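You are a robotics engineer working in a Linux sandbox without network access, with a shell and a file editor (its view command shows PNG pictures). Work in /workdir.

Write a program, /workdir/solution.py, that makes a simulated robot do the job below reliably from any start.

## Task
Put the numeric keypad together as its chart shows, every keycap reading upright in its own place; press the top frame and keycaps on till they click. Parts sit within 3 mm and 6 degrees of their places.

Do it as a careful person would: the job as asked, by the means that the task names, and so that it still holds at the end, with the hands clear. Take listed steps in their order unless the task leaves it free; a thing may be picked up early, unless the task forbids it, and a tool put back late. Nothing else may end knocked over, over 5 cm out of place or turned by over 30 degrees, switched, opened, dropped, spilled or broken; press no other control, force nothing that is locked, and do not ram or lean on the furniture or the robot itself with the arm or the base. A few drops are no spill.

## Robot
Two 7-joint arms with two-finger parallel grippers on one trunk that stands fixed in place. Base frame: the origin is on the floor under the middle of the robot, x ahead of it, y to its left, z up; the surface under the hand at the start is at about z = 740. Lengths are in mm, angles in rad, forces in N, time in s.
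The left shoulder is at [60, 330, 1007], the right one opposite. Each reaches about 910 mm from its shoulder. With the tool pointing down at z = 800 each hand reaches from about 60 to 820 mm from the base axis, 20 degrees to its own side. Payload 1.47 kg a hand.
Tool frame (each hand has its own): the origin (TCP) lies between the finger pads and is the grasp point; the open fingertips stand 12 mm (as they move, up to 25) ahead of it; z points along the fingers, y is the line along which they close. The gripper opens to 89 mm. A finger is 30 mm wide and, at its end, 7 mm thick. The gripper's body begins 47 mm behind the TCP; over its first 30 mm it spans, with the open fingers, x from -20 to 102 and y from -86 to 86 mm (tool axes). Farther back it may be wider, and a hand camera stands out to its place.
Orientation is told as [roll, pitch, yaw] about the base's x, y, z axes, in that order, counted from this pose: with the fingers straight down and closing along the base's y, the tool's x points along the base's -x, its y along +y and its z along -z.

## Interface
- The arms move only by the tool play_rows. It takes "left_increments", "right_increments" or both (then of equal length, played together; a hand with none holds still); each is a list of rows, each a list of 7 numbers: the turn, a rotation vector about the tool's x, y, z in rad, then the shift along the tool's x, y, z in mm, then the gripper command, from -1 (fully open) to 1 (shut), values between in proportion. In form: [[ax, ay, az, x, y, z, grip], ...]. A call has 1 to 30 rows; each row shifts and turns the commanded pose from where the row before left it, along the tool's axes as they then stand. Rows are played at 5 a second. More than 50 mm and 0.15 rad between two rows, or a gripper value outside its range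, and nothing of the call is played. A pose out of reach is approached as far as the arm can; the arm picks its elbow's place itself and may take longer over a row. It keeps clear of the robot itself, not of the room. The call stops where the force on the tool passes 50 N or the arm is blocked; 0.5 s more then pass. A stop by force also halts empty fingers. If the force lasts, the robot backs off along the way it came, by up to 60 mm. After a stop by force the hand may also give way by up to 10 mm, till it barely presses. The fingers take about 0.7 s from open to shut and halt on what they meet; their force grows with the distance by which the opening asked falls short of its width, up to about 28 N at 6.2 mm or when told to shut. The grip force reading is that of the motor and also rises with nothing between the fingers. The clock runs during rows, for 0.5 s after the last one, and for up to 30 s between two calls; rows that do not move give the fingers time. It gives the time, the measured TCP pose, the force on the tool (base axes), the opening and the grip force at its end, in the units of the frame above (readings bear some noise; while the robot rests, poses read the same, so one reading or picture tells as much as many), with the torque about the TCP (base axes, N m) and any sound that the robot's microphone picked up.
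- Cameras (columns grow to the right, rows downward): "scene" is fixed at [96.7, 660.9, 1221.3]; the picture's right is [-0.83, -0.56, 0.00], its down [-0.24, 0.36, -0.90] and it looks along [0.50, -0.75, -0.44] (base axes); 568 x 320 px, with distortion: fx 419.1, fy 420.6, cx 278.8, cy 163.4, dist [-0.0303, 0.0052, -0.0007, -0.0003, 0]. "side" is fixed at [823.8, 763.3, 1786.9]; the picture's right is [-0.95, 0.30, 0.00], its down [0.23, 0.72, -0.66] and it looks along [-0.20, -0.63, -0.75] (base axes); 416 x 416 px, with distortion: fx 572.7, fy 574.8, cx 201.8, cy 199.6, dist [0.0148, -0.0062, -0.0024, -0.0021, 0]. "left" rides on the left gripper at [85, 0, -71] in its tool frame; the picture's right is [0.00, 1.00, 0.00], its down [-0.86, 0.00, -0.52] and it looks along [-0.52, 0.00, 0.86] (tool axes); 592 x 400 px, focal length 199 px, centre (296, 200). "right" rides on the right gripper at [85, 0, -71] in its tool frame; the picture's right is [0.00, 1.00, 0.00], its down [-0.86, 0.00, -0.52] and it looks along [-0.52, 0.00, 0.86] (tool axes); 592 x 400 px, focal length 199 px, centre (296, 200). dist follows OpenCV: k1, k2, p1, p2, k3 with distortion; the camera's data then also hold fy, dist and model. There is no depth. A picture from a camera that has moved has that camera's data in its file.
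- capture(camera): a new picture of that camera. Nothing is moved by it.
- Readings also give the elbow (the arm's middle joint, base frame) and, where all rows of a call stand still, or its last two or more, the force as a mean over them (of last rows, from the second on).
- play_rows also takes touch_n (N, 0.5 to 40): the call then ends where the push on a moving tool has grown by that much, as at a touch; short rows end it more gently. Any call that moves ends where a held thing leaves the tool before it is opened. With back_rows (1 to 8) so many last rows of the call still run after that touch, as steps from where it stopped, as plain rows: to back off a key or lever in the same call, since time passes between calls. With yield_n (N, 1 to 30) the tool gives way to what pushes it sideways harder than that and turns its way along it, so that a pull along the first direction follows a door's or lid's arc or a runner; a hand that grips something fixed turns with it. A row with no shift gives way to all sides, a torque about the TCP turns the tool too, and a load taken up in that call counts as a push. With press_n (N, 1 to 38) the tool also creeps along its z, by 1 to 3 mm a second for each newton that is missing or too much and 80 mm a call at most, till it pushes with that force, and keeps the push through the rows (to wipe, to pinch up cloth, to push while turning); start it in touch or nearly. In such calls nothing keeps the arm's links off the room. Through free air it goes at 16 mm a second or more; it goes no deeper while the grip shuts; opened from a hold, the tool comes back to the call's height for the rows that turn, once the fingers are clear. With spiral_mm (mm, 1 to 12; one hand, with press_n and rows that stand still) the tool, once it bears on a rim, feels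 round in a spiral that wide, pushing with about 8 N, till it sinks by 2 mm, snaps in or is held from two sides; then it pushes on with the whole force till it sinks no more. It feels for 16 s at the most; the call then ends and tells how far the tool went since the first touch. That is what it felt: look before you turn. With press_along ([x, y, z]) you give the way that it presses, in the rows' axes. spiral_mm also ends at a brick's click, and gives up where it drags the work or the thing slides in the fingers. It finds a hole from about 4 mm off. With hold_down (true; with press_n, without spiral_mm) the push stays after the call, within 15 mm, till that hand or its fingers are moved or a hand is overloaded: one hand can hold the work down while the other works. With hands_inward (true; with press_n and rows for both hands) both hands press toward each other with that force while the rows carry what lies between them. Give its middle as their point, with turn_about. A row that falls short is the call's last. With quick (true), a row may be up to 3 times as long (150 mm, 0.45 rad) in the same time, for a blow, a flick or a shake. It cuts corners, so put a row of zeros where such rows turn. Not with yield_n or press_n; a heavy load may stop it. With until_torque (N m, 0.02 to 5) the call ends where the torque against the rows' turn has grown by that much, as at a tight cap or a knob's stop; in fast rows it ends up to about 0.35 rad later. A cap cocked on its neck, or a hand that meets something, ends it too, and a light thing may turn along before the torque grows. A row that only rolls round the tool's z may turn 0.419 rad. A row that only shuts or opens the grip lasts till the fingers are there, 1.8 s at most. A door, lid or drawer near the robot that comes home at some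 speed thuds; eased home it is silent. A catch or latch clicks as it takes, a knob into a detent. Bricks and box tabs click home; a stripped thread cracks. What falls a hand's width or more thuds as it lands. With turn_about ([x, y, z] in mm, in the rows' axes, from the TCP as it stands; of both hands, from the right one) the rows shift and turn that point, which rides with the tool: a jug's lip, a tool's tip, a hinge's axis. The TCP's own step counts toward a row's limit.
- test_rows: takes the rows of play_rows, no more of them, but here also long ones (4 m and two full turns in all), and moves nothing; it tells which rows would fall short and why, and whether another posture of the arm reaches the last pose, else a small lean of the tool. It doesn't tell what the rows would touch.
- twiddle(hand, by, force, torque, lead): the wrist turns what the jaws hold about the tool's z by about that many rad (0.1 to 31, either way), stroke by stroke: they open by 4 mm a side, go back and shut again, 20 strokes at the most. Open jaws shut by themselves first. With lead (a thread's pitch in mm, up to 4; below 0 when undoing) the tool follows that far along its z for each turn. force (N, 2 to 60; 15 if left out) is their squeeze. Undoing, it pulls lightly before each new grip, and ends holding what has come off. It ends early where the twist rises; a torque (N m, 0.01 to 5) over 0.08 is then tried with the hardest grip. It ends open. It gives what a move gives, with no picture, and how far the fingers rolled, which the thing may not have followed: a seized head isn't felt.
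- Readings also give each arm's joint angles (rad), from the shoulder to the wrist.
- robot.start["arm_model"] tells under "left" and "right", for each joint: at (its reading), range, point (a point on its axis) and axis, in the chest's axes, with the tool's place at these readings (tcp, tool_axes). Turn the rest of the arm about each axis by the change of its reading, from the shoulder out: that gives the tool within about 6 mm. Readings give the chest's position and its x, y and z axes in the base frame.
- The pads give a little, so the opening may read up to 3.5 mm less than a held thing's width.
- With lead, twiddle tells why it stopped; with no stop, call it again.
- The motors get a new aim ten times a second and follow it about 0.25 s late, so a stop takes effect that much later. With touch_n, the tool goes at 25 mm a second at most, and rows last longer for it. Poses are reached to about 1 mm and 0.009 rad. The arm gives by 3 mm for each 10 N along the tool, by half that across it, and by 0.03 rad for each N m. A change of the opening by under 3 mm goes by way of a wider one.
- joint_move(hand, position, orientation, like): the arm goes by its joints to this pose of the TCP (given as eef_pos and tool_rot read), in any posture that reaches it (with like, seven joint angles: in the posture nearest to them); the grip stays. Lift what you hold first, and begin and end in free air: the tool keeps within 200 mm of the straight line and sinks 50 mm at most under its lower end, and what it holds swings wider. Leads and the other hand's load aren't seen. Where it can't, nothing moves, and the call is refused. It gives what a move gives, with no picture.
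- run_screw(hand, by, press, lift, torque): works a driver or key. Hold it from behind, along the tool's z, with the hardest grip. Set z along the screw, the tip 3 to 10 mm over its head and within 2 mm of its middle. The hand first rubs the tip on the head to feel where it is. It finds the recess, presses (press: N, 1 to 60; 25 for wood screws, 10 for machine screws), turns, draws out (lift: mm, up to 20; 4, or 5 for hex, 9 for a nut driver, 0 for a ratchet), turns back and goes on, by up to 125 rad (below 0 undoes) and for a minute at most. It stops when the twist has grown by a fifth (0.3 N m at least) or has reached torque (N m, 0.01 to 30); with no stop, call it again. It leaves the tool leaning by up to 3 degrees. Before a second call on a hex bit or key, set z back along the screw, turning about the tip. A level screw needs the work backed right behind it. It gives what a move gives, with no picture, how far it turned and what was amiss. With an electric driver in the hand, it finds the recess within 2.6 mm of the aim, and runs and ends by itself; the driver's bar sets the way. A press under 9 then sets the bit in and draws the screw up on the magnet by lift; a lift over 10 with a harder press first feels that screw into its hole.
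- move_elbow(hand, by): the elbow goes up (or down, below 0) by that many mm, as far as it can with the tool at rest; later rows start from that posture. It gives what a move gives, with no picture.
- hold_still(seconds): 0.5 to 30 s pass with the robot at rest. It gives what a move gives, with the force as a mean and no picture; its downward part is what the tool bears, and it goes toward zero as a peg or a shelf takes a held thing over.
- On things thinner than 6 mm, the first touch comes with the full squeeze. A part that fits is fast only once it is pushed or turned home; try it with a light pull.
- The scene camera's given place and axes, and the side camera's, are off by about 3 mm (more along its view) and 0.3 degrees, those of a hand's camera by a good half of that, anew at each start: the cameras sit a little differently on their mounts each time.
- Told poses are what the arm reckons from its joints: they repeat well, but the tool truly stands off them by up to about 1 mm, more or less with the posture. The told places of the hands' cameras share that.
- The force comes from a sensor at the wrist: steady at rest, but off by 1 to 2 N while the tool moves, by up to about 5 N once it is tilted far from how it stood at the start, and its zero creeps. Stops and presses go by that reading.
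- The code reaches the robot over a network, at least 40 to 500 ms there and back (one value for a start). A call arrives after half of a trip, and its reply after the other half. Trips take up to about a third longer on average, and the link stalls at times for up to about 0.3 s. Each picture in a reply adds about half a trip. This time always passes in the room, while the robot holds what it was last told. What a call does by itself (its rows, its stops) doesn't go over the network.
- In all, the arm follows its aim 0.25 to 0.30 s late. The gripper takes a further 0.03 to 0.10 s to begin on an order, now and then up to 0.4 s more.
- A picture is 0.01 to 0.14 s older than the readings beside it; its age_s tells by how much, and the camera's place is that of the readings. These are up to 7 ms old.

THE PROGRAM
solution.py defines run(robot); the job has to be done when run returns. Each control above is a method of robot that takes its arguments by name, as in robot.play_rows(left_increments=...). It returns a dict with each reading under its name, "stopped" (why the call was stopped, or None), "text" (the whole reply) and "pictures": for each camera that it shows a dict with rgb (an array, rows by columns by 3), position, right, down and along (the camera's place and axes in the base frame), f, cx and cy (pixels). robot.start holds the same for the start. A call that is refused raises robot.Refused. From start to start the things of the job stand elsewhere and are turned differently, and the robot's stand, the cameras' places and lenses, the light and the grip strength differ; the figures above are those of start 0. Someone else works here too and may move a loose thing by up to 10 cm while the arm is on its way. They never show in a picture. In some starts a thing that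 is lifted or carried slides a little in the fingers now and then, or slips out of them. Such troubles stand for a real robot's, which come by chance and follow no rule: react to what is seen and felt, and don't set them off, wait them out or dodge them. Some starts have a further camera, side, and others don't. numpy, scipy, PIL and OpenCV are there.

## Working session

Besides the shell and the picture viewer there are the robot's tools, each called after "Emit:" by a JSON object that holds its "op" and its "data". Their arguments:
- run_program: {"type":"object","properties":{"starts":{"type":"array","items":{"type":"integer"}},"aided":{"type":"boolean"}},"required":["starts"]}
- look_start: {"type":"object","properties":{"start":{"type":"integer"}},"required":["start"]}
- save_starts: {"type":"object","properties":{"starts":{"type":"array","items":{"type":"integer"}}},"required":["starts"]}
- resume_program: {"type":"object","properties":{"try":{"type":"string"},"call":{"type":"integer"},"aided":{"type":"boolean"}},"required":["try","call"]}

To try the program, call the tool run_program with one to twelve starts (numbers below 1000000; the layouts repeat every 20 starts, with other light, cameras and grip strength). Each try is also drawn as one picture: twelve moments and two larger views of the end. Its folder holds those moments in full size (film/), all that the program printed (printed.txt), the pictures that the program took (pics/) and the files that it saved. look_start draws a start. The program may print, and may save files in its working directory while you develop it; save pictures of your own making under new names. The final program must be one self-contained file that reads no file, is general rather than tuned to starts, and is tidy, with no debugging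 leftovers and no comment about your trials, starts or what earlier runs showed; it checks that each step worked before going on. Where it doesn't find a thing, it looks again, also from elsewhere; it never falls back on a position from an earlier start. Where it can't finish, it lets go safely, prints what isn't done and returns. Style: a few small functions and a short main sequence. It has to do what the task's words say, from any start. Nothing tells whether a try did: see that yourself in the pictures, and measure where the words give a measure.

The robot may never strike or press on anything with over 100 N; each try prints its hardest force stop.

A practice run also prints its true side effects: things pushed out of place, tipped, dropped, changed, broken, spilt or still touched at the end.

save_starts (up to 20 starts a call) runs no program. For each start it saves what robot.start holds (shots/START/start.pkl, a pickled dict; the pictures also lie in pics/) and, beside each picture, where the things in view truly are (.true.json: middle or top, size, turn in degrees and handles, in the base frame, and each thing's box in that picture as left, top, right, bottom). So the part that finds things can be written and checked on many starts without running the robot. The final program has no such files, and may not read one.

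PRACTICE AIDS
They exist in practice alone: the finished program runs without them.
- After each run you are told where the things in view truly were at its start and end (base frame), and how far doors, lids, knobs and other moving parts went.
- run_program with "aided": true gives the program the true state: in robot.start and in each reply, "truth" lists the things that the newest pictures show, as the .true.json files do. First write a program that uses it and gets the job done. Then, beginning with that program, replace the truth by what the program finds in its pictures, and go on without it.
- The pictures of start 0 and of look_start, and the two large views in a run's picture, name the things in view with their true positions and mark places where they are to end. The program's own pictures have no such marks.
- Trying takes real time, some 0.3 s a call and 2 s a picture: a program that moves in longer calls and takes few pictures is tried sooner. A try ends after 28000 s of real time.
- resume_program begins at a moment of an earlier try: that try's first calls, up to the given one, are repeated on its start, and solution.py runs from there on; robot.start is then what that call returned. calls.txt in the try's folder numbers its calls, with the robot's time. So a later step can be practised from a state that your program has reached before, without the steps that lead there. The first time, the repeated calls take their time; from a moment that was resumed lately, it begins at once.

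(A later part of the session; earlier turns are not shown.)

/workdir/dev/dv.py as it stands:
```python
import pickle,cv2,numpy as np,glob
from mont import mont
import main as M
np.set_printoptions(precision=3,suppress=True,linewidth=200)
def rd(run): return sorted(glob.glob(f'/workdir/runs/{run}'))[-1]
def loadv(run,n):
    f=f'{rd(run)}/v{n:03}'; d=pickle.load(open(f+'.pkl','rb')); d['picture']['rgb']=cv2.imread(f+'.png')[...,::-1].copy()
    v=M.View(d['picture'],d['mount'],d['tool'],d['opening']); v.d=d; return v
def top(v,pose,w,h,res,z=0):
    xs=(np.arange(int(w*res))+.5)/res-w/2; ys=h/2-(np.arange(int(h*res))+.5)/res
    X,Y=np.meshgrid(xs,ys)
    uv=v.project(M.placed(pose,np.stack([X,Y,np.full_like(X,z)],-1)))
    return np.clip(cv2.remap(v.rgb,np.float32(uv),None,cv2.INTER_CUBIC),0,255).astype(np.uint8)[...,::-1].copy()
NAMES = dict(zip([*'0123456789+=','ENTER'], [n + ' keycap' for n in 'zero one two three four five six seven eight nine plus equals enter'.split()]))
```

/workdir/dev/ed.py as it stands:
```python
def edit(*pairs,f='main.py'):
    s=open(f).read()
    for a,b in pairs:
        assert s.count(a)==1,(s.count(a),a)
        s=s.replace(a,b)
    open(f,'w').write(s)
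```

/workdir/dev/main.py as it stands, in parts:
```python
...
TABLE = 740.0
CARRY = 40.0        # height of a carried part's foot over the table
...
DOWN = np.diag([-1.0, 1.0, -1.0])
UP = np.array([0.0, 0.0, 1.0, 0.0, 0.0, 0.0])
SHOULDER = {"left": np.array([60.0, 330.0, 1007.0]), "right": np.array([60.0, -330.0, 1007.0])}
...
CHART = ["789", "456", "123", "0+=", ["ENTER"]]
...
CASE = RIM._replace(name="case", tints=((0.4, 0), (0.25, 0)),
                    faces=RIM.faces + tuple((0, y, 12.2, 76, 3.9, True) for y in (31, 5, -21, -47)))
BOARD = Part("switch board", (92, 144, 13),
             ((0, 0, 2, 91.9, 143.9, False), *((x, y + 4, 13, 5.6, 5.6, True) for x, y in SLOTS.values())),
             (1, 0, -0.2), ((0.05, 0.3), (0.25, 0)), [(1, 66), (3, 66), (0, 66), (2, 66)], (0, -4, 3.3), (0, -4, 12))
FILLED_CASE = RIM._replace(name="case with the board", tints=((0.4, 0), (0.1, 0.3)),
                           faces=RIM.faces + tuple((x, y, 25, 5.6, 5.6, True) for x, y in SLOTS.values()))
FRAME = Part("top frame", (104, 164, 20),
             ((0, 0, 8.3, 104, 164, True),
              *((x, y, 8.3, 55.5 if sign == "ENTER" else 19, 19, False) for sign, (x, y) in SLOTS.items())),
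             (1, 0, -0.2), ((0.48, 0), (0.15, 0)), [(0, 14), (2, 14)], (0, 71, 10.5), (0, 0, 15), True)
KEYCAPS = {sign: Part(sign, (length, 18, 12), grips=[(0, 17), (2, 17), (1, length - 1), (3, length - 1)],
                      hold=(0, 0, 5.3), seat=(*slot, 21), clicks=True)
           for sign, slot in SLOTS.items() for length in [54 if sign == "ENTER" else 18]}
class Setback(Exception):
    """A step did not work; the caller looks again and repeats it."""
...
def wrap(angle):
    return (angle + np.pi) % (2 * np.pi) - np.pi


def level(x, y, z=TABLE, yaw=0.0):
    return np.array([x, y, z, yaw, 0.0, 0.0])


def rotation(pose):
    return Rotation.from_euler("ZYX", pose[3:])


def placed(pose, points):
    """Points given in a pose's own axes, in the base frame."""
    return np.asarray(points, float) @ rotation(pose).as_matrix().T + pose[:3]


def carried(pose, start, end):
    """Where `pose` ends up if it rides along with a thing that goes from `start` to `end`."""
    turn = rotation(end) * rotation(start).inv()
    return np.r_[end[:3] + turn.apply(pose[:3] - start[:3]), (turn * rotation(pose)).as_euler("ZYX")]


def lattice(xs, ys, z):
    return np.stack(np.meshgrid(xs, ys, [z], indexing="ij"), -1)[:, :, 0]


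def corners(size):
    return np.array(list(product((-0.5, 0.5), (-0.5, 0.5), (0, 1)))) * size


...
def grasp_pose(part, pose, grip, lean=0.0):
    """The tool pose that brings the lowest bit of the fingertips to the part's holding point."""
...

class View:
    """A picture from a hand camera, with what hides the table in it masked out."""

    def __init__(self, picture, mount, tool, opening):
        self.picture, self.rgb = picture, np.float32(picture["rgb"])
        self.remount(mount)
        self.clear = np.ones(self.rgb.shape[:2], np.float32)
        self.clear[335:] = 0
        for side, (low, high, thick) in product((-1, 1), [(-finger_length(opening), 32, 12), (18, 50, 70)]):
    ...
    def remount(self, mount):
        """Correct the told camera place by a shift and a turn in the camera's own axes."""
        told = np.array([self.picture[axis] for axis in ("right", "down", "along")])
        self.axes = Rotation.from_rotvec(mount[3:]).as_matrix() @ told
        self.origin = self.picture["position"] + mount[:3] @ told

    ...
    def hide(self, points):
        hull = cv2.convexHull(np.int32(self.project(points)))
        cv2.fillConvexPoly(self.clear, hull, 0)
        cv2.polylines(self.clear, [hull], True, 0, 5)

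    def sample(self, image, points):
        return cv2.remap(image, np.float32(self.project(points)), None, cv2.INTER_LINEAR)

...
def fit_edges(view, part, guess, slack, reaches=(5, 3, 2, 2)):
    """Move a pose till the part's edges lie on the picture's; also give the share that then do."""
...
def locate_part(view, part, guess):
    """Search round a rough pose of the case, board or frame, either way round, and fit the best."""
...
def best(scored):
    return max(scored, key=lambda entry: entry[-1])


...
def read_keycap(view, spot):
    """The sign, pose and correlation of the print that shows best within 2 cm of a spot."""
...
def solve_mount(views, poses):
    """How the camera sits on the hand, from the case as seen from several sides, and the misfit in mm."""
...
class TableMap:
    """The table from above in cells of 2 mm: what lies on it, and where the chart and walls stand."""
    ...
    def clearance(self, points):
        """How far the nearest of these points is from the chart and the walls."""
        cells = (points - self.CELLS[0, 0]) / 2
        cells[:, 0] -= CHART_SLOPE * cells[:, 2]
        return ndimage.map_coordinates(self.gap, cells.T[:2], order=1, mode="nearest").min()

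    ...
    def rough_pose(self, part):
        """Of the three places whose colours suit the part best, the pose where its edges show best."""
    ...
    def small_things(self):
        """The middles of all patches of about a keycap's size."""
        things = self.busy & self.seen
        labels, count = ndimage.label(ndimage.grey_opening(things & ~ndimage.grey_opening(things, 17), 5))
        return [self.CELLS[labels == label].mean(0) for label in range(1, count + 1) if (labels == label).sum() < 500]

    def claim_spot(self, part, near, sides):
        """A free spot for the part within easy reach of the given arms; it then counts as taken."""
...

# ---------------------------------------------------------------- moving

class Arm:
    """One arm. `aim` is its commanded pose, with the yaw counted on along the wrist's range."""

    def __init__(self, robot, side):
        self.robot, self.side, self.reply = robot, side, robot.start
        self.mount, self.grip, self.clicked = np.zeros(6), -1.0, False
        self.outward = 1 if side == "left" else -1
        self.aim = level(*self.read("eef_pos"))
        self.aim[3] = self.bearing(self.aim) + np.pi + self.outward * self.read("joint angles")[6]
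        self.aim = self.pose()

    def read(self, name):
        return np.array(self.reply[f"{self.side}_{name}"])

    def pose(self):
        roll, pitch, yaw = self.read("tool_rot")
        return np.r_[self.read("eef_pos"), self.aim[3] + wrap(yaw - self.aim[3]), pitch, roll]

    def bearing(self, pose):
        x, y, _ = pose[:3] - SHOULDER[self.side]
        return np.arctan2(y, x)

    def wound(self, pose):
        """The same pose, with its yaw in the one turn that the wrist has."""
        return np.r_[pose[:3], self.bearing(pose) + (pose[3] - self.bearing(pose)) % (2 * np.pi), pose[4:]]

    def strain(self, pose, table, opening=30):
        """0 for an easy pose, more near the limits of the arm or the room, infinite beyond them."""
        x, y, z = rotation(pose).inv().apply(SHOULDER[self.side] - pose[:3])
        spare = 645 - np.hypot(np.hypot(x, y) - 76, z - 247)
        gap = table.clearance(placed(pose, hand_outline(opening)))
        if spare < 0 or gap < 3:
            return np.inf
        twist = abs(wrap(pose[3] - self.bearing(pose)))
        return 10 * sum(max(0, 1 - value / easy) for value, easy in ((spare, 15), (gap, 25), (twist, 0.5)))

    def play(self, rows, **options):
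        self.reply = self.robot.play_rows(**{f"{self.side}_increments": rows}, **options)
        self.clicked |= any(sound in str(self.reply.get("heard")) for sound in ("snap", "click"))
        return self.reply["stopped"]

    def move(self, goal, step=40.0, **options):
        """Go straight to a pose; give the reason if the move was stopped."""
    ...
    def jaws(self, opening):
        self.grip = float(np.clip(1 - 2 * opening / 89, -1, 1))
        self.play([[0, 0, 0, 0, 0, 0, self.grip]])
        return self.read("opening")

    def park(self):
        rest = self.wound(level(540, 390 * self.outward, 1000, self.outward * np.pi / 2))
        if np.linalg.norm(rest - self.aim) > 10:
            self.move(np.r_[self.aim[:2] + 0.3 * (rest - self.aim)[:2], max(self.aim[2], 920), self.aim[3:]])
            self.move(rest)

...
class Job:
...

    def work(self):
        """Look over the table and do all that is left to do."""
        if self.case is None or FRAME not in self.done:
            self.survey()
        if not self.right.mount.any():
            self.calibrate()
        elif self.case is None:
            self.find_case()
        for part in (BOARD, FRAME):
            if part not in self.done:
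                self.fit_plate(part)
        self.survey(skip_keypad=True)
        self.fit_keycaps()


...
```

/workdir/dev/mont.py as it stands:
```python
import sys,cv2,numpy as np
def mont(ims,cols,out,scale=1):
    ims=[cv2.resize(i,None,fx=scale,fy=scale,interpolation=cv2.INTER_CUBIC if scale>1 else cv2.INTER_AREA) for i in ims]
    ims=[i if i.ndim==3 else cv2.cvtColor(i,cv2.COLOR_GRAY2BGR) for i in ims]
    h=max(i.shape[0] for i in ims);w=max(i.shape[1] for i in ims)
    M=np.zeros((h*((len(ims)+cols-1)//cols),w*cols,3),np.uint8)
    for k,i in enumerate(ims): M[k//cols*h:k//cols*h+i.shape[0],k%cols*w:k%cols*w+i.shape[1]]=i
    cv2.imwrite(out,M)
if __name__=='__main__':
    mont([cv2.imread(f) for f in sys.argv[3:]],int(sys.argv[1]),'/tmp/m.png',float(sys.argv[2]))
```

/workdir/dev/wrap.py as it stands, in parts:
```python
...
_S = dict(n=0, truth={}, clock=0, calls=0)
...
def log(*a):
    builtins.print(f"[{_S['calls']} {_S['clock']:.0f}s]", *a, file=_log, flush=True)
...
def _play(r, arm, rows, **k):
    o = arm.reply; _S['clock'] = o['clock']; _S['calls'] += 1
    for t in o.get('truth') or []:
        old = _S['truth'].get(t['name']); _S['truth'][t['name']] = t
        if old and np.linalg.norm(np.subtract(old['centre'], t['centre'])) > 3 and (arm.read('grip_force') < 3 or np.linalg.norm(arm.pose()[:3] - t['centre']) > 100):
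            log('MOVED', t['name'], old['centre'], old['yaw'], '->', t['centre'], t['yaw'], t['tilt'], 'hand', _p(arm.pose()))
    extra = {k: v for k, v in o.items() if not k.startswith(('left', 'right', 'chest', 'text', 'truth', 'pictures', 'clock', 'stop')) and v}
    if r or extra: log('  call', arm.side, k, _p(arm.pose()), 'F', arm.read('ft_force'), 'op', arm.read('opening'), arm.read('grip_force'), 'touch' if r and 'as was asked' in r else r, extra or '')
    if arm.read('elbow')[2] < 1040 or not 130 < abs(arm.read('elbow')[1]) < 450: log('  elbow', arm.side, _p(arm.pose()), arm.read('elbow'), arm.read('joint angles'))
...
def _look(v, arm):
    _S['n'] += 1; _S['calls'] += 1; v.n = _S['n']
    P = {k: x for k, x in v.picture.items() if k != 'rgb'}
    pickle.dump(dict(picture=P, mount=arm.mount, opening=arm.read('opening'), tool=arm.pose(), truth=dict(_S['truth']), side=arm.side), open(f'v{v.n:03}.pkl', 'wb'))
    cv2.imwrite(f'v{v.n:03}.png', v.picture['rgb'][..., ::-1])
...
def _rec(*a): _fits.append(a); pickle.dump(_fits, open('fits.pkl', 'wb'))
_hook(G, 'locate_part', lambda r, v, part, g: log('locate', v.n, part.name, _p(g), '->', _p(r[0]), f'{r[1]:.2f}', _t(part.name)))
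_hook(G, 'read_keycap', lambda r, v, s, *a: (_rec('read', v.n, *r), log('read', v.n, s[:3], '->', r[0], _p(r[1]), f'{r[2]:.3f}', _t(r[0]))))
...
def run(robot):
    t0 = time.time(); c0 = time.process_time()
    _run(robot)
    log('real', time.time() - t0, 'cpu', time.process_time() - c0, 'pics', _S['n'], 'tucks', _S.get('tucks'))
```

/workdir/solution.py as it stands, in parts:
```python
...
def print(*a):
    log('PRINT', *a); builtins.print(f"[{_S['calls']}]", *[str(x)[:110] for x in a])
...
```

View /tmp/m.png

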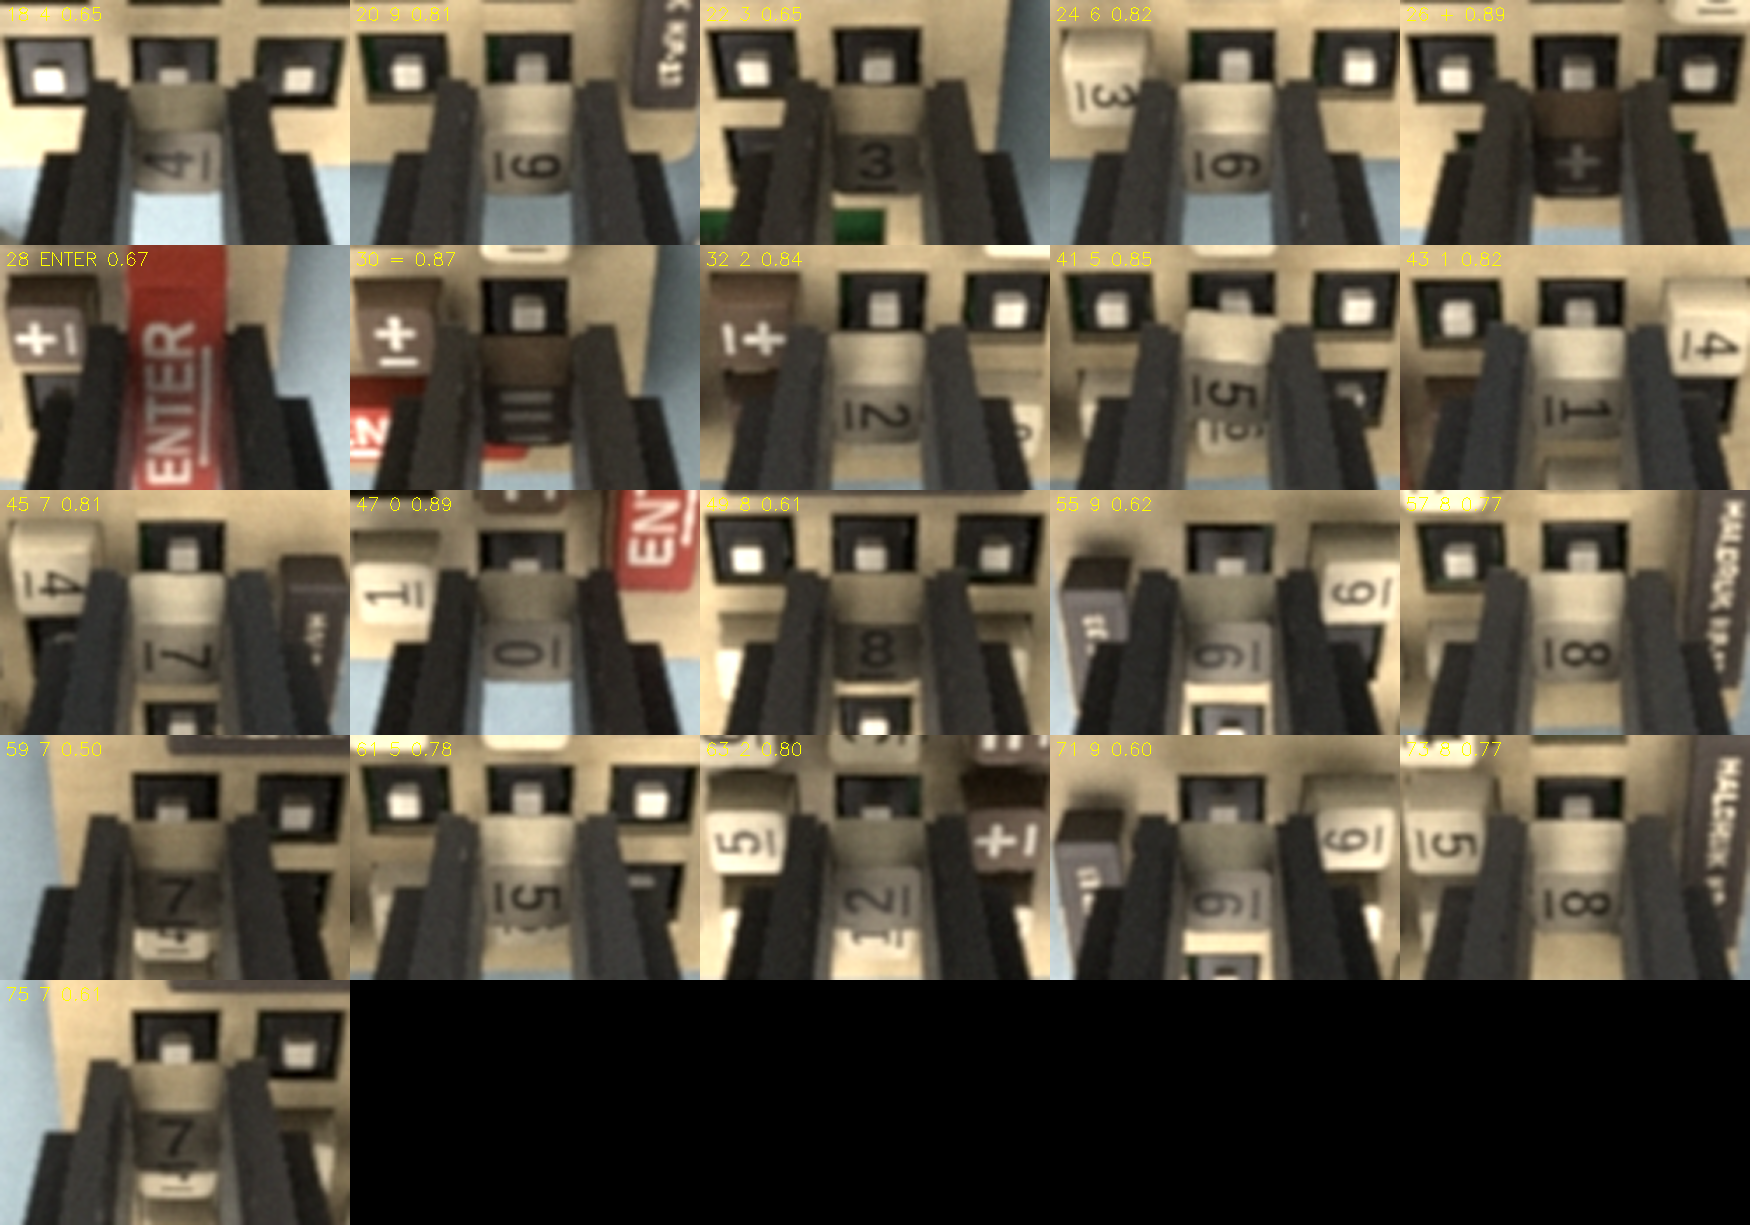

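```bash
cd /workdir/dev; python3 - <<'E'
from dv import *
R=[]
for n in range(1,79):
    v=loadv('011_start17',n)
    if v.d['side']!='right': continue
    t=v.d['tool']; r=M.rotation(t).as_matrix()@M.DOWN
    R.append(np.r_[(v.picture['position']-t[:3])@r, np.array(v.picture['right'])@r,np.array(v.picture['along'])@r, v.picture.get('age_s',0)])
R=np.array(R); print(R.mean(0)); print(R.std(0)); print(v.picture.keys())
E
cat > e11.py <<'E'
np.set_printoptions(precision=2, suppress=True, linewidth=200)
def run(robot):
    a=Arm(robot,'right'); a.grip=1-2*5/89
    def show(t):
        T={q['name']:q for q in a.reply.get('truth') or []}
        p=a.pose(); print(t,p[:3],np.degrees(p[3:]).round(1),'F',a.read('ft_force'),a.read('torque'),a.reply.get('heard'),(a.reply['stopped'] or '')[:50],[T[n]['centre'] for n in ('nine keycap','keypad case') if n in T])
    show('start')
    for k in range(6):
        a.move(a.aim-5*UP,1); show('down')
    a.move(a.aim+30*UP,5); show('up')
    z=[[0,0,0,0,0,0,a.grip]]
    a.play(z*10,press_n=20); show('press20'); print(a.reply['text'][-300:])
    a.play(z*2); show('rest')
    a.play(z*10,press_n=20,yield_n=2); show('press20 yield')
    a.play(z*2); show('rest')
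    a.play(z*10,press_n=30,yield_n=2); show('press30 yield')
    a.play(z*2); show('rest')
E
cat main.py e11.py > ../solution.py; sed -n 136,145p ../runs/011_start17/calls.txt
```

```text
[ 84.703  -0.101 -70.371  -0.002   1.      0.     -0.517  -0.001   0.856   0.029]
[0.549 0.666 0.188 0.001 0.    0.001 0.001 0.001 0.001 0.01 ]
dict_keys(['position', 'right', 'down', 'along', 'f', 'cx', 'cy', 'age_s', 'rgb'])
136 204.0 s play_rows
137 204.1 s capture
138 205.4 s play_rows
139 206.6 s play_rows
140 208.8 s play_rows
141 211.3 s play_rows
142 212.9 s play_rows
143 215.5 s play_rows
144 217.1 s play_rows
145 218.7 s play_rows
```

Emit:
{"op": "resume_program", "data": {"try": "011_start17", "call": 140, "aided": true}}

```text
start 17: the program ran to its end; ended at 233 s after 13 calls; force stops 0; side effects: kp nine is still touched; kp frame is still touched; picture: runs/012_start17/film.png
truly, at the start (base frame, mm): keypad case middle [638.0, -37.0, 749.0], turned -65.0 degrees; switch board middle [600.0, -231.0, 746.0], turned -60.0 degrees; top frame middle [685.0, -442.0, 750.0], turned 176.0 degrees; seven keycap middle [590.0, 246.0, 746.0], turned -10.0 degrees; eight keycap middle [660.0, 252.0, 746.0], turned -97.0 degrees; nine keycap middle [396.0, -9.0, 746.0], turned 129.0 degrees; four keycap middle [444.0, -97.0, 746.0], turned 23.0 degrees; five keycap middle [594.0, 157.0, 746.0], turned -136.0 degrees; six keycap middle [357.0, 97.0, 746.0], turned 178.0 degrees; one keycap middle [658.0, 91.0, 746.0], turned -114.0 degrees; two keycap middle [479.0, 218.0, 746.0], turned 116.0 degrees; three keycap middle [421.0, 35.0, 746.0], turned -111.0 degrees; zero keycap middle [702.0, 184.0, 746.0], turned 142.0 degrees; plus keycap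 middle [501.0, 88.0, 746.0], turned 17.0 degrees; equals keycap middle [506.0, 174.0, 746.0], turned -121.0 degrees; enter keycap middle [419.0, 188.0, 746.0], turned 14.0 degrees
truly, at the end (base frame, mm): keypad case middle [639.0, -37.0, 749.0], turned -65.0 degrees; switch board middle [636.0, -39.0, 759.0], turned -65.0 degrees; top frame middle [639.0, -37.0, 765.0], turned -65.0 degrees; seven keycap middle [590.0, 246.0, 746.0], turned -10.0 degrees; eight keycap middle [660.0, 252.0, 746.0], turned -97.0 degrees; nine keycap middle [691.0, -42.0, 767.0], turned -66.0 degrees; four keycap middle [645.0, -6.0, 767.0], turned -66.0 degrees; five keycap middle [594.0, 157.0, 746.0], turned -136.0 degrees; six keycap middle [357.0, 97.0, 746.0], turned 178.0 degrees; one keycap middle [658.0, 91.0, 746.0], turned -114.0 degrees; two keycap middle [479.0, 218.0, 746.0], turned 116.0 degrees; three keycap middle [421.0, 35.0, 746.0], turned -111.0 degrees; zero keycap middle [702.0, 184.0, 746.0], turned 142.0 degrees; plus keycap middle [501.0, 88.0, 746.0], turned 17.0 degrees; equals keycap middle [506.0, 174.0, 746.0], turned -121.0 degrees; enter keycap middle [419.0, 188.0, 746.0], turned 14.0 degrees
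start [689.1 -42.  793.3] [294.    0.2   0. ] F [-0.6  0.1  0.1] [-0.04 -0.04  0.  ] None stopped in row 7 (right hand): the force on the to [[689.0, -43.0, 769.0], [638.0, -37.0, 749.0]]
down [689.6 -41.7 793.1] [294.    0.2   0.5] F [-3.5 -1.   5.7] [-0.02 -0.14  0.  ] None  [[690.0, -42.0, 768.0], [638.0, -37.0, 749.0]]
down [689.6 -41.7 793. ] [294.    0.1   0.6] F [-7.8 -3.1 11.8] [-0.02 -0.15 -0.01] None  [[690.0, -42.0, 768.0], [638.0, -37.0, 749.0]]
down [689.6 -41.7 792.9] [294.    0.1   0.8] F [-12.7  -5.2  18.9] [-0.06 -0.13 -0.02] None  [[690.0, -42.0, 768.0], [638.0, -37.0, 749.0]]
down [690.  -41.8 792.8] [294.    0.1   0.9] F [-17.5  -7.5  26.2] [-0.08 -0.08  0.  ] None  [[690.0, -42.0, 768.0], [638.0, -37.0, 749.0]]
down [690.3 -41.7 792.7] [294.1  -0.1   1. ] F [-21.6  -9.5  31.8] [-0.09 -0.07  0.03] None  [[690.0, -42.0, 768.0], [639.0, -37.0, 749.0]]
down [690.4 -41.6 792.6] [294.1  -0.1   1.2] F [-24.1 -10.6  37.9] [-0.1  -0.04  0.06] None  [[691.0, -42.0, 768.0], [639.0, -37.0, 749.0]]
up [689.7 -41.9 793.8] [294.   0.   0.] F [ 0.4  0.9 -1. ] [-0.03 -0.1   0.  ] None  [[689.0, -43.0, 769.0], [639.0, -37.0, 749.0]]
press20 [690.7 -41.7 792.7] [294.1   0.    1. ] F [-12.   -4.8  20.1] [-0.02 -0.19  0.04] None  [[691.0, -42.0, 768.0], [639.0, -37.0, 749.0]]
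_force: 27.9
right_joint angles: [0.391, 0.99, 0.068, 1.054, -0.065, 1.084, -1.532]
right_elbow: [312.0, -222.9, 1124.2]
right joints allow a turn about the tool's z of: [4.887, -1.745]
chest position: [-0.6, -0.1, 1007.0]
chest axes: [[1.0, 0.0, 0.0008], [0.0, 1.0, 0.0001], [-0.0008, -0.0001, 1.0]]
rest [690.7 -41.7 792.7] [294.1   0.    1. ] F [-12.   -4.7  20.1] [-0.03 -0.21  0.05] None  [[691.0, -42.0, 768.0], [639.0, -37.0, 749.0]]
press20 yield [690.4 -41.8 792.4] [294.1  -0.1   1.7] F [-1.6 -0.7 19.5] [ 0.04 -0.31  0.04] None  [[691.0, -42.0, 768.0], [639.0, -37.0, 749.0]]
rest [690.4 -41.8 792.4] [294.1  -0.1   1.7] F [-1.7 -0.6 19.7] [ 0.02 -0.31  0.04] None  [[691.0, -42.0, 768.0], [639.0, -37.0, 749.0]]
press30 yield [689.9 -41.9 792.1] [294.1   0.    2.8] F [-2.6 -0.8 29.6] [ 0.07 -0.4   0.04] snap  [[691.0, -42.0, 767.0], [639.0, -37.0, 749.0]]
rest [689.9 -41.9 792. ] [294.1   0.    2.8] F [-2.9 -1.1 29.7] [ 0.1  -0.44  0.04] None  [[691.0, -42.0, 767.0], [639.0, -37.0, 749.0]]
```

```bash
cd /workdir/dev; cat > e12.py <<'E'
np.set_printoptions(precision=2, suppress=True, linewidth=200)
def campose(p):
    A=np.array([p['right'],p['down'],p['along']]).T
    s,c=np.sin(0.5434),np.cos(0.5434)
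    Rt=A@np.array([[0,1,0],[-c,0,-s],[-s,0,c]])
    return np.r_[p['position']-Rt@[85,0,-71],Rotation.from_matrix(Rt@DOWN).as_euler('ZYX')]
def run(robot):
    j=Job(robot); j.left.park(); a=j.right
    def d(p): q=p-a.aim; return np.r_[q[:3],wrap(q[3:])*1000]
    def show(t):
        p0=a.pose(); r=robot.capture(camera='right'); c=campose(r['pictures']['right'])
        print(t,'read',d(p0),'cap',(np.array(r['right_eef_pos'])-a.aim[:3]) if 'right_eef_pos' in r else '','cam',d(c))
    a.move(a.wound(level(500,-150,830,3)))
    for k in range(5): a.play([[0]*6+[-1]]); show('still')
    show('again')
    for q in ((500,-150,800,3),(400,-100,800,2),(400,-100,830,2),(650,-100,830,4),(650,-100,800,4),(500,-150,830,3)):
        a.move(level(*q)); show('moved'); a.play([[0]*6+[-1]]); show('still')
    # cap tiers
    t=[t for t in a.reply.get('truth',[])+robot.start['truth'] if t['name']=='plus keycap'][0]
    p=a.wound(level(*t['centre'][:2],810,np.radians(t['yaw'])+np.pi)); a.jaws(27); a.move(p)
    for h in (11,10,9,8,7,6,5,4,3,2):
        p=p.copy(); p[2]=740+24.9+h; a.move(p,5); print(h,a.jaws(5),a.pose()[2]-764.9); a.jaws(25)
E
cat main.py e12.py > ../solution.py
```

```text
(no output)
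```

Emit:
{"op": "run_program", "data": {"starts": [0], "aided": true}}

```text
start 0: the program ran to its end; ended at 75 s after 74 calls; force stops 0; side effects: none; picture: runs/013_start0/film.png
truly, at the start (base frame, mm): keypad case middle [572.0, -60.0, 749.0], turned -90.0 degrees; switch board middle [554.0, -229.0, 746.0], turned -114.0 degrees; top frame middle [659.0, -402.0, 750.0], turned 108.0 degrees; seven keycap middle [478.0, 57.0, 746.0], turned -103.0 degrees; eight keycap middle [677.0, 76.0, 746.0], turned -29.0 degrees; nine keycap middle [505.0, 244.0, 746.0], turned 69.0 degrees; four keycap middle [546.0, 148.0, 746.0], turned -2.0 degrees; five keycap middle [614.0, 185.0, 746.0], turned -23.0 degrees; six keycap middle [717.0, 7.0, 746.0], turned -80.0 degrees; one keycap middle [549.0, 76.0, 746.0], turned -32.0 degrees; two keycap middle [571.0, 35.0, 746.0], turned -84.0 degrees; three keycap middle [399.0, 190.0, 746.0], turned -178.0 degrees; zero keycap middle [663.0, 143.0, 746.0], turned -79.0 degrees; plus keycap middle [445.0, -28.0, 746.0], turned 2.0 degrees; equals keycap middle [747.0, 163.0, 746.0], turned -53.0 degrees; enter keycap middle [690.0, -161.0, 746.0], turned -153.0 degrees
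truly, at the end (base frame, mm): keypad case middle [572.0, -60.0, 749.0], turned -90.0 degrees; switch board middle [554.0, -229.0, 746.0], turned -114.0 degrees; top frame middle [659.0, -402.0, 750.0], turned 108.0 degrees; seven keycap middle [478.0, 57.0, 746.0], turned -103.0 degrees; eight keycap middle [677.0, 76.0, 746.0], turned -29.0 degrees; nine keycap middle [505.0, 244.0, 746.0], turned 69.0 degrees; four keycap middle [546.0, 148.0, 746.0], turned -2.0 degrees; five keycap middle [614.0, 185.0, 746.0], turned -23.0 degrees; six keycap middle [717.0, 7.0, 746.0], turned -80.0 degrees; one keycap middle [549.0, 76.0, 746.0], turned -32.0 degrees; two keycap middle [571.0, 35.0, 746.0], turned -84.0 degrees; three keycap middle [399.0, 190.0, 746.0], turned -178.0 degrees; zero keycap middle [663.0, 143.0, 746.0], turned -79.0 degrees; plus keycap middle [446.0, -28.0, 746.0], turned 2.0 degrees; equals keycap middle [747.0, 163.0, 746.0], turned -53.0 degrees; enter keycap middle [690.0, -161.0, 746.0], turned -153.0 degrees
still read [-0.1 -0.3 -0.3  2.   0.  -1. ] cap  cam [ 0.67  0.42 -0.61  0.42  0.18 -0.95]
still read [-0.1 -0.3 -0.3  2.   0.  -1. ] cap  cam [ 0.65  0.51 -0.61  0.54  0.06 -0.87]
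still read [-0.1 -0.3 -0.3  2.   0.  -1. ] cap  cam [ 0.65  0.51 -0.61  0.49  0.06 -0.87]
still read [-0.1 -0.3 -0.3  2.   0.  -1. ] cap  cam [ 0.65  0.51 -0.61  0.49  0.06 -0.87]
still read [-0.1 -0.3 -0.3  2.   0.  -1. ] cap  cam [ 0.65  0.51 -0.61  0.49  0.1  -0.87]
again read [-0.1 -0.3 -0.3  2.   0.  -1. ] cap  cam [ 0.65  0.51 -0.61  0.45  0.11 -0.85]
moved read [ 0.1  0.   0.   2.  -2.  -1. ] cap  cam [ 0.58  0.54 -1.01  0.09 -1.07 -0.51]
still read [-0.2 -0.1  0.1  2.   0.  -1. ] cap  cam [ 0.75  0.55 -0.59  0.13 -0.04 -0.92]
moved read [ 0.6  0.1 -0.2 -3.  -2.  -2. ] cap  cam [ 1.23  0.48 -0.68 -4.14 -1.36 -1.91]
still read [ 0.7  0.  -0.3 -2.  -2.  -2. ] cap  cam [ 1.37  0.35 -0.78 -3.48 -1.34 -1.68]
moved read [ 0.3 -0.2  0.3 -2.  -2.  -4. ] cap  cam [ 0.82  0.02 -0.59 -3.03 -1.23 -1.51]
still read [ 0.4  0.   0.3 -2.  -2.  -2. ] cap  cam [ 1.02  0.22 -0.49 -2.95 -1.26 -1.52]
moved read [0.9  0.1  0.4  0.19 0.   2.  ] cap  cam [ 1.43  0.01 -0.42 -2.97  0.29  3.02]
still read [ 0.5  -0.4   0.3  -2.81  0.    2.  ] cap  cam [ 1.19 -0.02 -0.27 -4.24  0.83  3.52]
moved read [-0.7  -0.9  -1.4  -2.81 -2.    2.  ] cap  cam [ 0.9  -0.11 -0.07 -4.16  0.85  3.37]
still read [ 0.3  -0.5   0.1  -2.81  0.    2.  ] cap  cam [ 1.06 -0.03 -0.03 -4.16  0.37  3.23]
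moved read [ 0.2 -0.7  0.3  0.   4.   0. ] cap  cam [ 0.52 -0.4  -0.55  0.02  2.83  2.39]
still read [ 0.2 -0.6  0.   2.   2.   1. ] cap  cam [ 0.9  -0.18 -0.54  0.95  2.7   2.41]
11 4.1 11.600000000000023
10 2.9 11.600000000000023
9 15.1 9.300000000000068
8 15.9 8.200000000000045
7 16.5 7.2000000000000455
6 16.8 6.300000000000068
5 17.1 5.399999999999977
4 17.1 4.5
3 17.7 3.3999999999999773
2 17.7 2.3999999999999773
```

```bash
cd /workdir/dev; nproc; cp main.py main_v1.py; python3 - <<'E'
from ed import edit
s=open('main.py').read()
a=s.index('# ---------------------------------------------------------------- moving')
s=s[:a]+'''# ---------------------------------------------------------------- moving

class Arm:
    """One arm. `aim` is its commanded pose, with the yaw counted on along the wrist's range."""

    def __init__(self, robot, side):
        self.robot, self.side, self.reply = robot, side, robot.start
        self.mount, self.camera_offsets = np.zeros(6), []
        self.grip, self.load, self.clicked = -1.0, [], False
        self.outward = 1 if side == "left" else -1
        self.aim = level(*self.read("eef_pos"))
        self.aim[3] = self.bearing(self.aim) + np.pi + self.outward * self.read("joint angles")[6]
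        self.aim = self.pose()

    def read(self, name):
        return np.array(self.reply[f"{self.side}_{name}"])

    def pose(self):
        roll, pitch, yaw = self.read("tool_rot")
        return np.r_[self.read("eef_pos"), self.aim[3] + wrap(yaw - self.aim[3]), pitch, roll]

    def bearing(self, pose):
        x, y, _ = pose[:3] - SHOULDER[self.side]
        return np.arctan2(y, x)

    def wound(self, pose):
        """The same pose, with its yaw in the one turn that the wrist has."""
        return np.r_[pose[:3], self.bearing(pose) + (pose[3] - self.bearing(pose)) % (2 * np.pi), pose[4:]]

    def outline(self, opening):
        """The outermost points of the fingers, knuckles, camera, body and load, in the axes of a tool pose."""
        half = opening / 2
        return [*product((-15, 15), (-half - 7, half + 7), [-20]), *product((-20, 20), (-half - 42, half + 42), [45]),
                *product([-103], (-22, 22), [50]), *product((-30, 30), (-50, 50), [75]), (64, 0, 90), *self.load]

    def strain(self, pose, table, opening=30):
        """0 for an easy pose, more near the limits of the arm or the room, infinite beyond them."""
        x, y, z = rotation(pose).inv().apply(SHOULDER[self.side] - pose[:3])
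        stretch = np.hypot(np.hypot(x, y) - 76, z - 247)
        margins = [(645 - stretch) / 15, (stretch - 170) / 50, (table.clearance(placed(pose, self.outline(opening))) - 3) / 22,
                   abs(wrap(pose[3] - self.bearing(pose))) / 0.5]
        return np.inf if min(margins) < 0 else 10 * sum(max(0, 1 - margin) for margin in margins)

    def play(self, rows, **options):
        self.reply = self.robot.play_rows(**{f"{self.side}_increments": rows}, **options)
        self.clicked |= any(sound in str(self.reply.get("heard")) for sound in ("snap", "click"))
        return self.reply["stopped"]

    def stay(self, rows=1, **options):
        self.play([[0, 0, 0, 0, 0, 0, self.grip]] * rows, **options)

    def move(self, goal, step=40.0, **options):
        """Go straight to a pose; give the reason if the move was stopped."""
        change = goal - self.aim
        count = int(max(np.linalg.norm(change[:3]) / step, np.linalg.norm(change[3:]) / 0.14)) + 1
        path, rows = np.linspace(self.aim, goal, count + 1), []
        for here, there in zip(path, path[1:]):
            back = rotation(here).inv()
            turn, shift = (back * rotation(there)).as_rotvec(), back.apply((there - here)[:3])
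            rows.append(np.r_[DOWN @ turn, DOWN @ shift, self.grip].tolist())
        for first in range(0, count, 15):
            if step > 20:
                self.tuck_elbow()
            self.aim = path[min(first + 15, count)]
            if self.play(rows[first:first + 15], **options):
                self.aim = self.pose()
                return self.reply["stopped"]
        return None

    def tuck_elbow(self):
        """Raise the elbow if it has drifted to one side, where a wall or the other arm may be."""
        x, y, _ = self.read("elbow") - SHOULDER[self.side]
        if abs(y * np.cos(self.bearing(self.aim)) - x * np.sin(self.bearing(self.aim))) > 70:
            self.reply = self.robot.move_elbow(hand=self.side, by=150)

    def go(self, goal, step=40.0, **options):
        if self.move(goal, step, **options):
            raise Setback(self.reply["stopped"])

    def travel(self, goal, table):
        """Go to a pose, by way of the table's middle as far as the hand needs that to turn."""
        start, goal = self.aim, self.wound(goal)
        routes, outline = [], self.outline(self.read("opening"))
        for pull in (0, 0.2, 0.4, 0.6, 0.8):
            detour = [np.r_[end[:2] + pull * ([480, 200 * self.outward] - end[:2]), end[2:]] for end in (start, goal)]
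            stops = [start, *detour, goal] if pull else [start, goal]
            poses = np.vstack([np.linspace(here, there, 20) for here, there in zip(stops, stops[1:])])
            gap = min(table.clearance(placed(pose, outline)) for pose in poses)
            routes.append((stops[1:], min(gap, 20) - 5 * pull))
        for stop in best(routes)[0]:
            self.go(stop)

    def lower(self, goal, force):
        """Go down to a pose, slowly at the end, or till a touch; give how far above the pose that was."""
        goal = np.r_[goal[:3], self.aim[3] + wrap(goal[3] - self.aim[3]), goal[4:]]
        for height, step in ((min(self.aim[2] - goal[2], 20), 4), (10, 4), (0, 1.2)):
            if self.move(goal + height * UP, step, touch_n=force):
                break
        return self.aim[2] - goal[2]

    def press(self, force):
        """Push straight down, giving way sideways so as not to drag the keypad, and ease off again."""
        self.stay(10, press_n=force, yield_n=2)
        self.stay(7, press_n=1, yield_n=2)
        self.aim = self.pose()

    def rise(self):
        """Lift the fingertips, and what they hold, clear of all that lies on the table."""
        self.move(np.r_[self.aim[:2], max(self.aim[2] + 5, TABLE + CARRY + 34), self.aim[3:]], 12)

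    def jaws(self, opening):
        self.grip = float(np.clip(1 - 2 * opening / 89, -1, 1))
        self.stay()
        return self.read("opening")

    def let_go(self, by):
        self.jaws(self.read("opening") + by)
        self.load = []
        self.rise()

    def park(self):
        rest = self.wound(level(540, 390 * self.outward, 1000, self.outward * np.pi / 2))
        if np.linalg.norm(rest - self.aim) > 10:
            self.move(np.r_[self.aim[:2] + 0.3 * (rest - self.aim)[:2], max(self.aim[2], 920), self.aim[3:]])
            self.move(rest)

    def look(self):
        """Take a picture at rest. Its camera's place is steadier than the tool's reading, so it corrects `aim`."""
        self.stay()
        picture = self.robot.capture(camera=self.side)["pictures"][self.side]
        self.camera_offsets.append(camera_axes(picture) @ (self.read("eef_pos") - picture["position"]))
        self.aim = np.r_[picture["position"] + np.median(self.camera_offsets, 0) @ camera_axes(picture), self.aim[3:]]
        return View(picture, self.mount, self.aim, self.read("opening"))


# ---------------------------------------------------------------- the job

class Job:
    def __init__(self, robot):
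        self.left, self.right = Arm(robot, "left"), Arm(robot, "right")
        self.table, self.case, self.done, self.surveys = None, None, [], 0

    def use(self, arm):
        (self.left if arm is self.right else self.right).park()
        return arm

    def seat(self, part):
        return level(*placed(self.case, part.seat), self.case[3])

    def uppermost(self):
        """What shows of the keypad so far."""
        return FRAME if FRAME in self.done else FILLED_CASE if BOARD in self.done else CASE

    def survey(self, skip_keypad=False):
        """Map the table anew, each time from slightly different places."""
        x, views = (580, 640, 500)[self.surveys % 3], []
        self.surveys += 1
        for arm, y, lean in ((self.left, 230, 0), (self.right, -420, -0.3), (self.right, -300, 0), (self.right, -60, 0)):
            self.use(arm).go(arm.wound(np.array([x, y, 1000, arm.outward * np.pi / 2, lean, 0])))
            views.append(arm.look())
            if skip_keypad:
                views[-1].hide(placed(self.case, corners((104, 164, 26))))
        self.table = TableMap(views)

    def look_at(self, arm, spot, ahead, yaw=None):
        """Take a close picture with the spot so far behind the fingers, turned as near to `yaw` as is easy."""
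        wish, options = arm.aim[3] if yaw is None else yaw, []
        for turn, lean, short in product(np.radians(np.arange(0, 360, 15)), [0] if len(arm.load) else [0, 0.5], (0, 25, 50)):
            tool = np.r_[spot[:2], TABLE + CARRY + 35 + 20 * lean, wish + turn, lean, 0]
            tool[:2] += (ahead - 70 * lean) * np.array([np.cos(tool[3]), np.sin(tool[3])])
            tool[:2] -= short * np.array([np.cos(arm.bearing(spot)), np.sin(arm.bearing(spot))])
            options.append((tool, -arm.strain(tool, self.table) - abs(arm.wound(tool)[3] - wish) - 16 * lean - short / 8))
        tool, merit = best(options)
        if merit == -np.inf:
            raise Setback("no room to look at a part")
        if not len(arm.load) and abs(arm.read("opening") - 27) > 8:
            arm.jaws(27)
        self.use(arm).travel(tool, self.table)
        view = arm.look()
        if len(arm.load):
            view.hide(placed(arm.aim, arm.load))
        return view

    def find(self, part, guess, yaw=None, ahead=45):
        """Measure the pose of the case, board or frame from close by."""
        view = self.look_at(self.right, guess, ahead, yaw)
        pose, score = locate_part(view, part, guess)
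        if score < 0.6:
            raise Setback(f"the {part.name} is not where it seemed to be")
        return pose, view

    def calibrate(self):
        """Find the case, and from three sides of it learn how the right camera sits on its mount."""
        sights, guess = [], self.table.rough_pose(CASE)
        for twist in (5.3, 3.14, 1.0):
            sights.append(self.find(CASE, guess, self.right.bearing(guess) + twist))
        poses, views = zip(*sights)
        mount, case, misfit = solve_mount(views, poses)
        if misfit > 0.45:
            raise Setback("the views of the case disagree")
        self.right.mount, self.case = mount, case

    def find_case(self, guess, **viewpoint):
        """Measure the case again, by the uppermost part that is in it."""
        self.case, part = None, self.uppermost()
        pose, _ = self.find(part, guess + part.seat[2] * UP, **viewpoint)
        self.case = level(*pose[:2], TABLE, pose[3])

    def plan_grasp(self, arm, part, pose, view, to_seat):
        """The easiest tool pose and jaw width to take the part with, or None."""
        options = []
        for grip, lean in product(part.grips, [0] if to_seat else [0, 0.3, 0.45, 0.6, 0.75, 0.9]):
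            tool, opening = grasp_pose(part, pose, grip, lean), grip[1] + 10
            cost = arm.strain(tool, self.table, opening) + arm.strain(tool + CARRY * UP, self.table, opening) / 4
            cost += 10 * lean + opening / 10 + 0.3 * abs(arm.wound(tool)[3] - arm.aim[3])
            if to_seat:
                end = grasp_pose(part, self.seat(part), grip)
                cost += arm.strain(end, self.table, opening) + 0.5 * abs(arm.wound(end)[3] - arm.wound(tool)[3])
                if part.name in CHART[0] and grip[0] % 2 == 0:  # a finger would land on the frame's ridge
                    continue
            if part.name in KEYCAPS:
                beside = lattice(np.arange(-16, 17), np.outer([-1, 1], opening / 2 + np.arange(10)).ravel(), 0)
                crowded = (view.sample(view.tints, placed(level(*pose[:3], tool[3]), beside)).max(2) > 0.13).mean()
                cost += 300 * crowded
            options.append((tool, grip[1], -cost))
        tool, width, merit = best(options)
        return (tool, width) if merit > -np.inf else None

    def pick(self, arm, part, pose, tool, width):
        """Lift the part; give the tool's pose and the part's at the moment of the grip."""
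        arm.jaws(width + 10)
        self.use(arm).travel(tool + CARRY * UP, self.table)
        if arm.lower(tool, 5) > 2:
            raise Setback(f"the fingers met something beside {part.name}")
        if abs(arm.jaws(width - 12) - width) > 3:
            raise Setback(f"the fingers missed {part.name}")
        tool, across = arm.aim, rotation(tool).apply([0, 1, 0])
        pose = np.r_[pose[:3] + across * (across @ (tool[:3] - placed(pose, part.hold))), pose[3:]]
        arm.load = placed(carried(pose, tool, np.zeros(6)), corners((*part.size[:2], 9)))
        arm.go(tool + CARRY * UP, 12)
        return tool, pose

    def set_down(self, arm, tool):
        """Put the held part on the table, with the tool at about this pose."""
        arm.travel(tool + CARRY * UP, self.table)
        arm.lower(tool - 3 * UP, 3)
        arm.let_go(10)

    def bring_near(self, arm, part, pose, view):
        """Move a part to a spot from which the right hand can take it to its place."""
        grasp = self.plan_grasp(arm, part, pose, view, False)
        if grasp is None:
            raise Setback(f"{part.name} is out of reach")
        tool, pose = self.pick(arm, part, pose, *grasp)
        spot = self.table.claim_spot(part, pose, {arm.side, "right"})
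        goal = level(*spot, pose[3] + arm.bearing(spot) - arm.bearing(pose))
        self.set_down(arm, carried(tool, pose, goal))
        return goal

    def hover(self, part, tool, pose):
        """Bring the held part over its seat, measuring the case anew; give the part's pose there."""
        arm = self.right
        if part.faces:
            self.find_case(self.case, yaw=arm.wound(carried(tool, pose, self.seat(part)))[3], ahead=90)
        arm.travel(carried(tool, pose, np.r_[self.seat(part)[:2], TABLE + CARRY, self.case[3:]]), self.table)
        view = arm.look()
        held = carried(pose, tool, arm.aim)
        if part.faces:
            held, score = fit_edges(view, part, held, (3, 3, 2, 0.05, 0.05, 0.05), (9, 6, 4, 2, 2))
            return held if score > 0.45 and abs(held[4:]).max() < 0.15 else None
        view.hide(placed(held, corners(part.size)))
        for keycap in self.done[2:]:
            view.hide(placed(self.seat(keycap), corners(keycap.size)))
        pose, score = fit_edges(view, FRAME, self.seat(FRAME), (1, 1, 0.1, 0.01, 0.001, 0.001), (5, 3, 2))
        self.case = level(*pose[:2], TABLE, pose[3]) if score > 0.5 else None
        return None if self.case is None else held

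    def insert(self, part, held):
        """Lower the held part into its seat and press it till it clicks; give how far it stands over home."""
        arm, tool = self.right, carried(self.right.aim, held, self.seat(part))
        arm.clicked = False
        arm.lower(tool - 8 * UP, 4)
        for force in (18, 28) if part.clicks else (6,):
            if not arm.clicked and arm.aim[2] < tool[2] + 3.3:
                arm.press(force)
        return arm.aim[2] - tool[2]

    def fit(self, part, pose, grasp):
        """Take the part to its seat; if it does not go home, put it back where it lay."""
        arm = self.right
        tool, pose = self.pick(arm, part, pose, *grasp)
        held = self.hover(part, tool, pose)
        if held is None or self.insert(part, held) > 1.5 and not arm.clicked or part.clicks and not arm.clicked:
            arm.rise()
            self.set_down(arm, tool)
            raise Setback(f"{part.name} did not go home")
        self.done.append(part)
        arm.let_go(4 if part.name in KEYCAPS else 8)

    def fit_plate(self, part):
        pose, view = self.find(part, self.table.rough_pose(part))
        if self.plan_grasp(self.right, part, pose, view, True) is None:
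            pose, view = self.find(part, self.bring_near(self.right, part, pose, view))
        grasp = self.plan_grasp(self.right, part, pose, view, True)
        if grasp is None:
            raise Setback("the case is out of reach")
        self.fit(part, pose, grasp)

    def handle_spot(self, spot):
        """Read what lies at a spot and fit it, or else bring it nearer and give its new place."""
        right, left = (np.linalg.norm((spot - SHOULDER[side])[:2]) for side in ("right", "left"))
        arm = self.right if right < max(712, left) else self.left
        view = self.look_at(arm, spot, 72)
        sign, pose, score = read_keycap(view, spot)
        part = KEYCAPS[sign]
        if score < 0.86 or part in self.done:
            return None
        grasp = self.plan_grasp(arm, part, pose, view, True) if arm is self.right else None
        return self.fit(part, pose, grasp) if grasp else self.bring_near(arm, part, pose, view)[:3]

    def fit_keycaps(self):
        """Work through the small things on the map, the right hand's first."""
        spots = sorted(self.table.small_things(), key=lambda spot: np.linalg.norm(spot - SHOULDER["right"]))
        brought = []
        for spot in spots:
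            if len(brought) < len(self.missing()) and self.case is not None:
                brought += [new for new in [self.attempt(self.handle_spot, spot)] if new is not None]
        for spot in brought:
            if self.case is not None:
                self.attempt(self.handle_spot, spot)

    def missing(self):
        return [part for part in (BOARD, FRAME, *KEYCAPS.values()) if part not in self.done]

    def attempt(self, step, *arguments):
        """Run a step; after a setback, let go and lift the hands."""
        try:
            return step(*arguments)
        except Setback as setback:
            print("setback:", setback)
            for arm in (self.left, self.right):
                if arm.aim[2] < 900:
                    arm.let_go(6)
            return None

'''+s[s.index('    def work(self):'):]
open('main.py','w').write(s)
edit(('''        told = np.array([self.picture[axis] for axis in ("right", "down", "along")])
''','''        told = camera_axes(self.picture)
'''),
('''class View:''','''def camera_axes(picture):
    return np.array([picture[axis] for axis in ("right", "down", "along")])


class View:'''),
('''[(1, 66), (3, 66), (0, 66), (2, 66)], (0, -4, 3.3)''','''[(1, 66), (3, 66)], (0, 9, 3.3)'''),
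('hold=(0, 0, 5.3)','hold=(0, 0, 5.8)'),
('''        return [self.CELLS[labels == label].mean(0) for label in range(1, count + 1) if (labels == label).sum() < 500]
''','''        patches = [labels == label for label in range(1, count + 1)]
        return [self.CELLS[patch].mean(0) for patch in patches if patch.sum() < 500 and self.gap[patch].mean() > 6]
'''))
edit(("log('locate', v.n,","sys._getframe(2).f_code.co_name not in ('rough_pose', '<listcomp>') and log('locate', v.n,"),
("'tucks', _S.get('tucks'))","'tucks', _S.get('tucks'), 'camoff', np.median(_S['job'].right.camera_offsets, 0))"),
("tool=arm.pose()","tool=arm.aim"),
("if r or extra:","if r or extra or k.get('press_n', 0) > 1:"),
("arm.read('ft_force'), 'op'","arm.read('ft_force'), arm.read('torque')[:2], 'op'"),
f='wrap.py')
E
cat main.py wrap.py > ../solution.py; python3 -c "import main"; cat > lg.sh <<'E'
#!/bin/bash
sed -e 's/TRUE/T/; s/ tilt 0//; s/\.0\b//g; s/  */ /g; s/; the commanded pose is now the measured one//' /workdir/runs/$1/log.txt | cut -c1-${2:-180}
E
chmod +x lg.sh
```

```text
2
```

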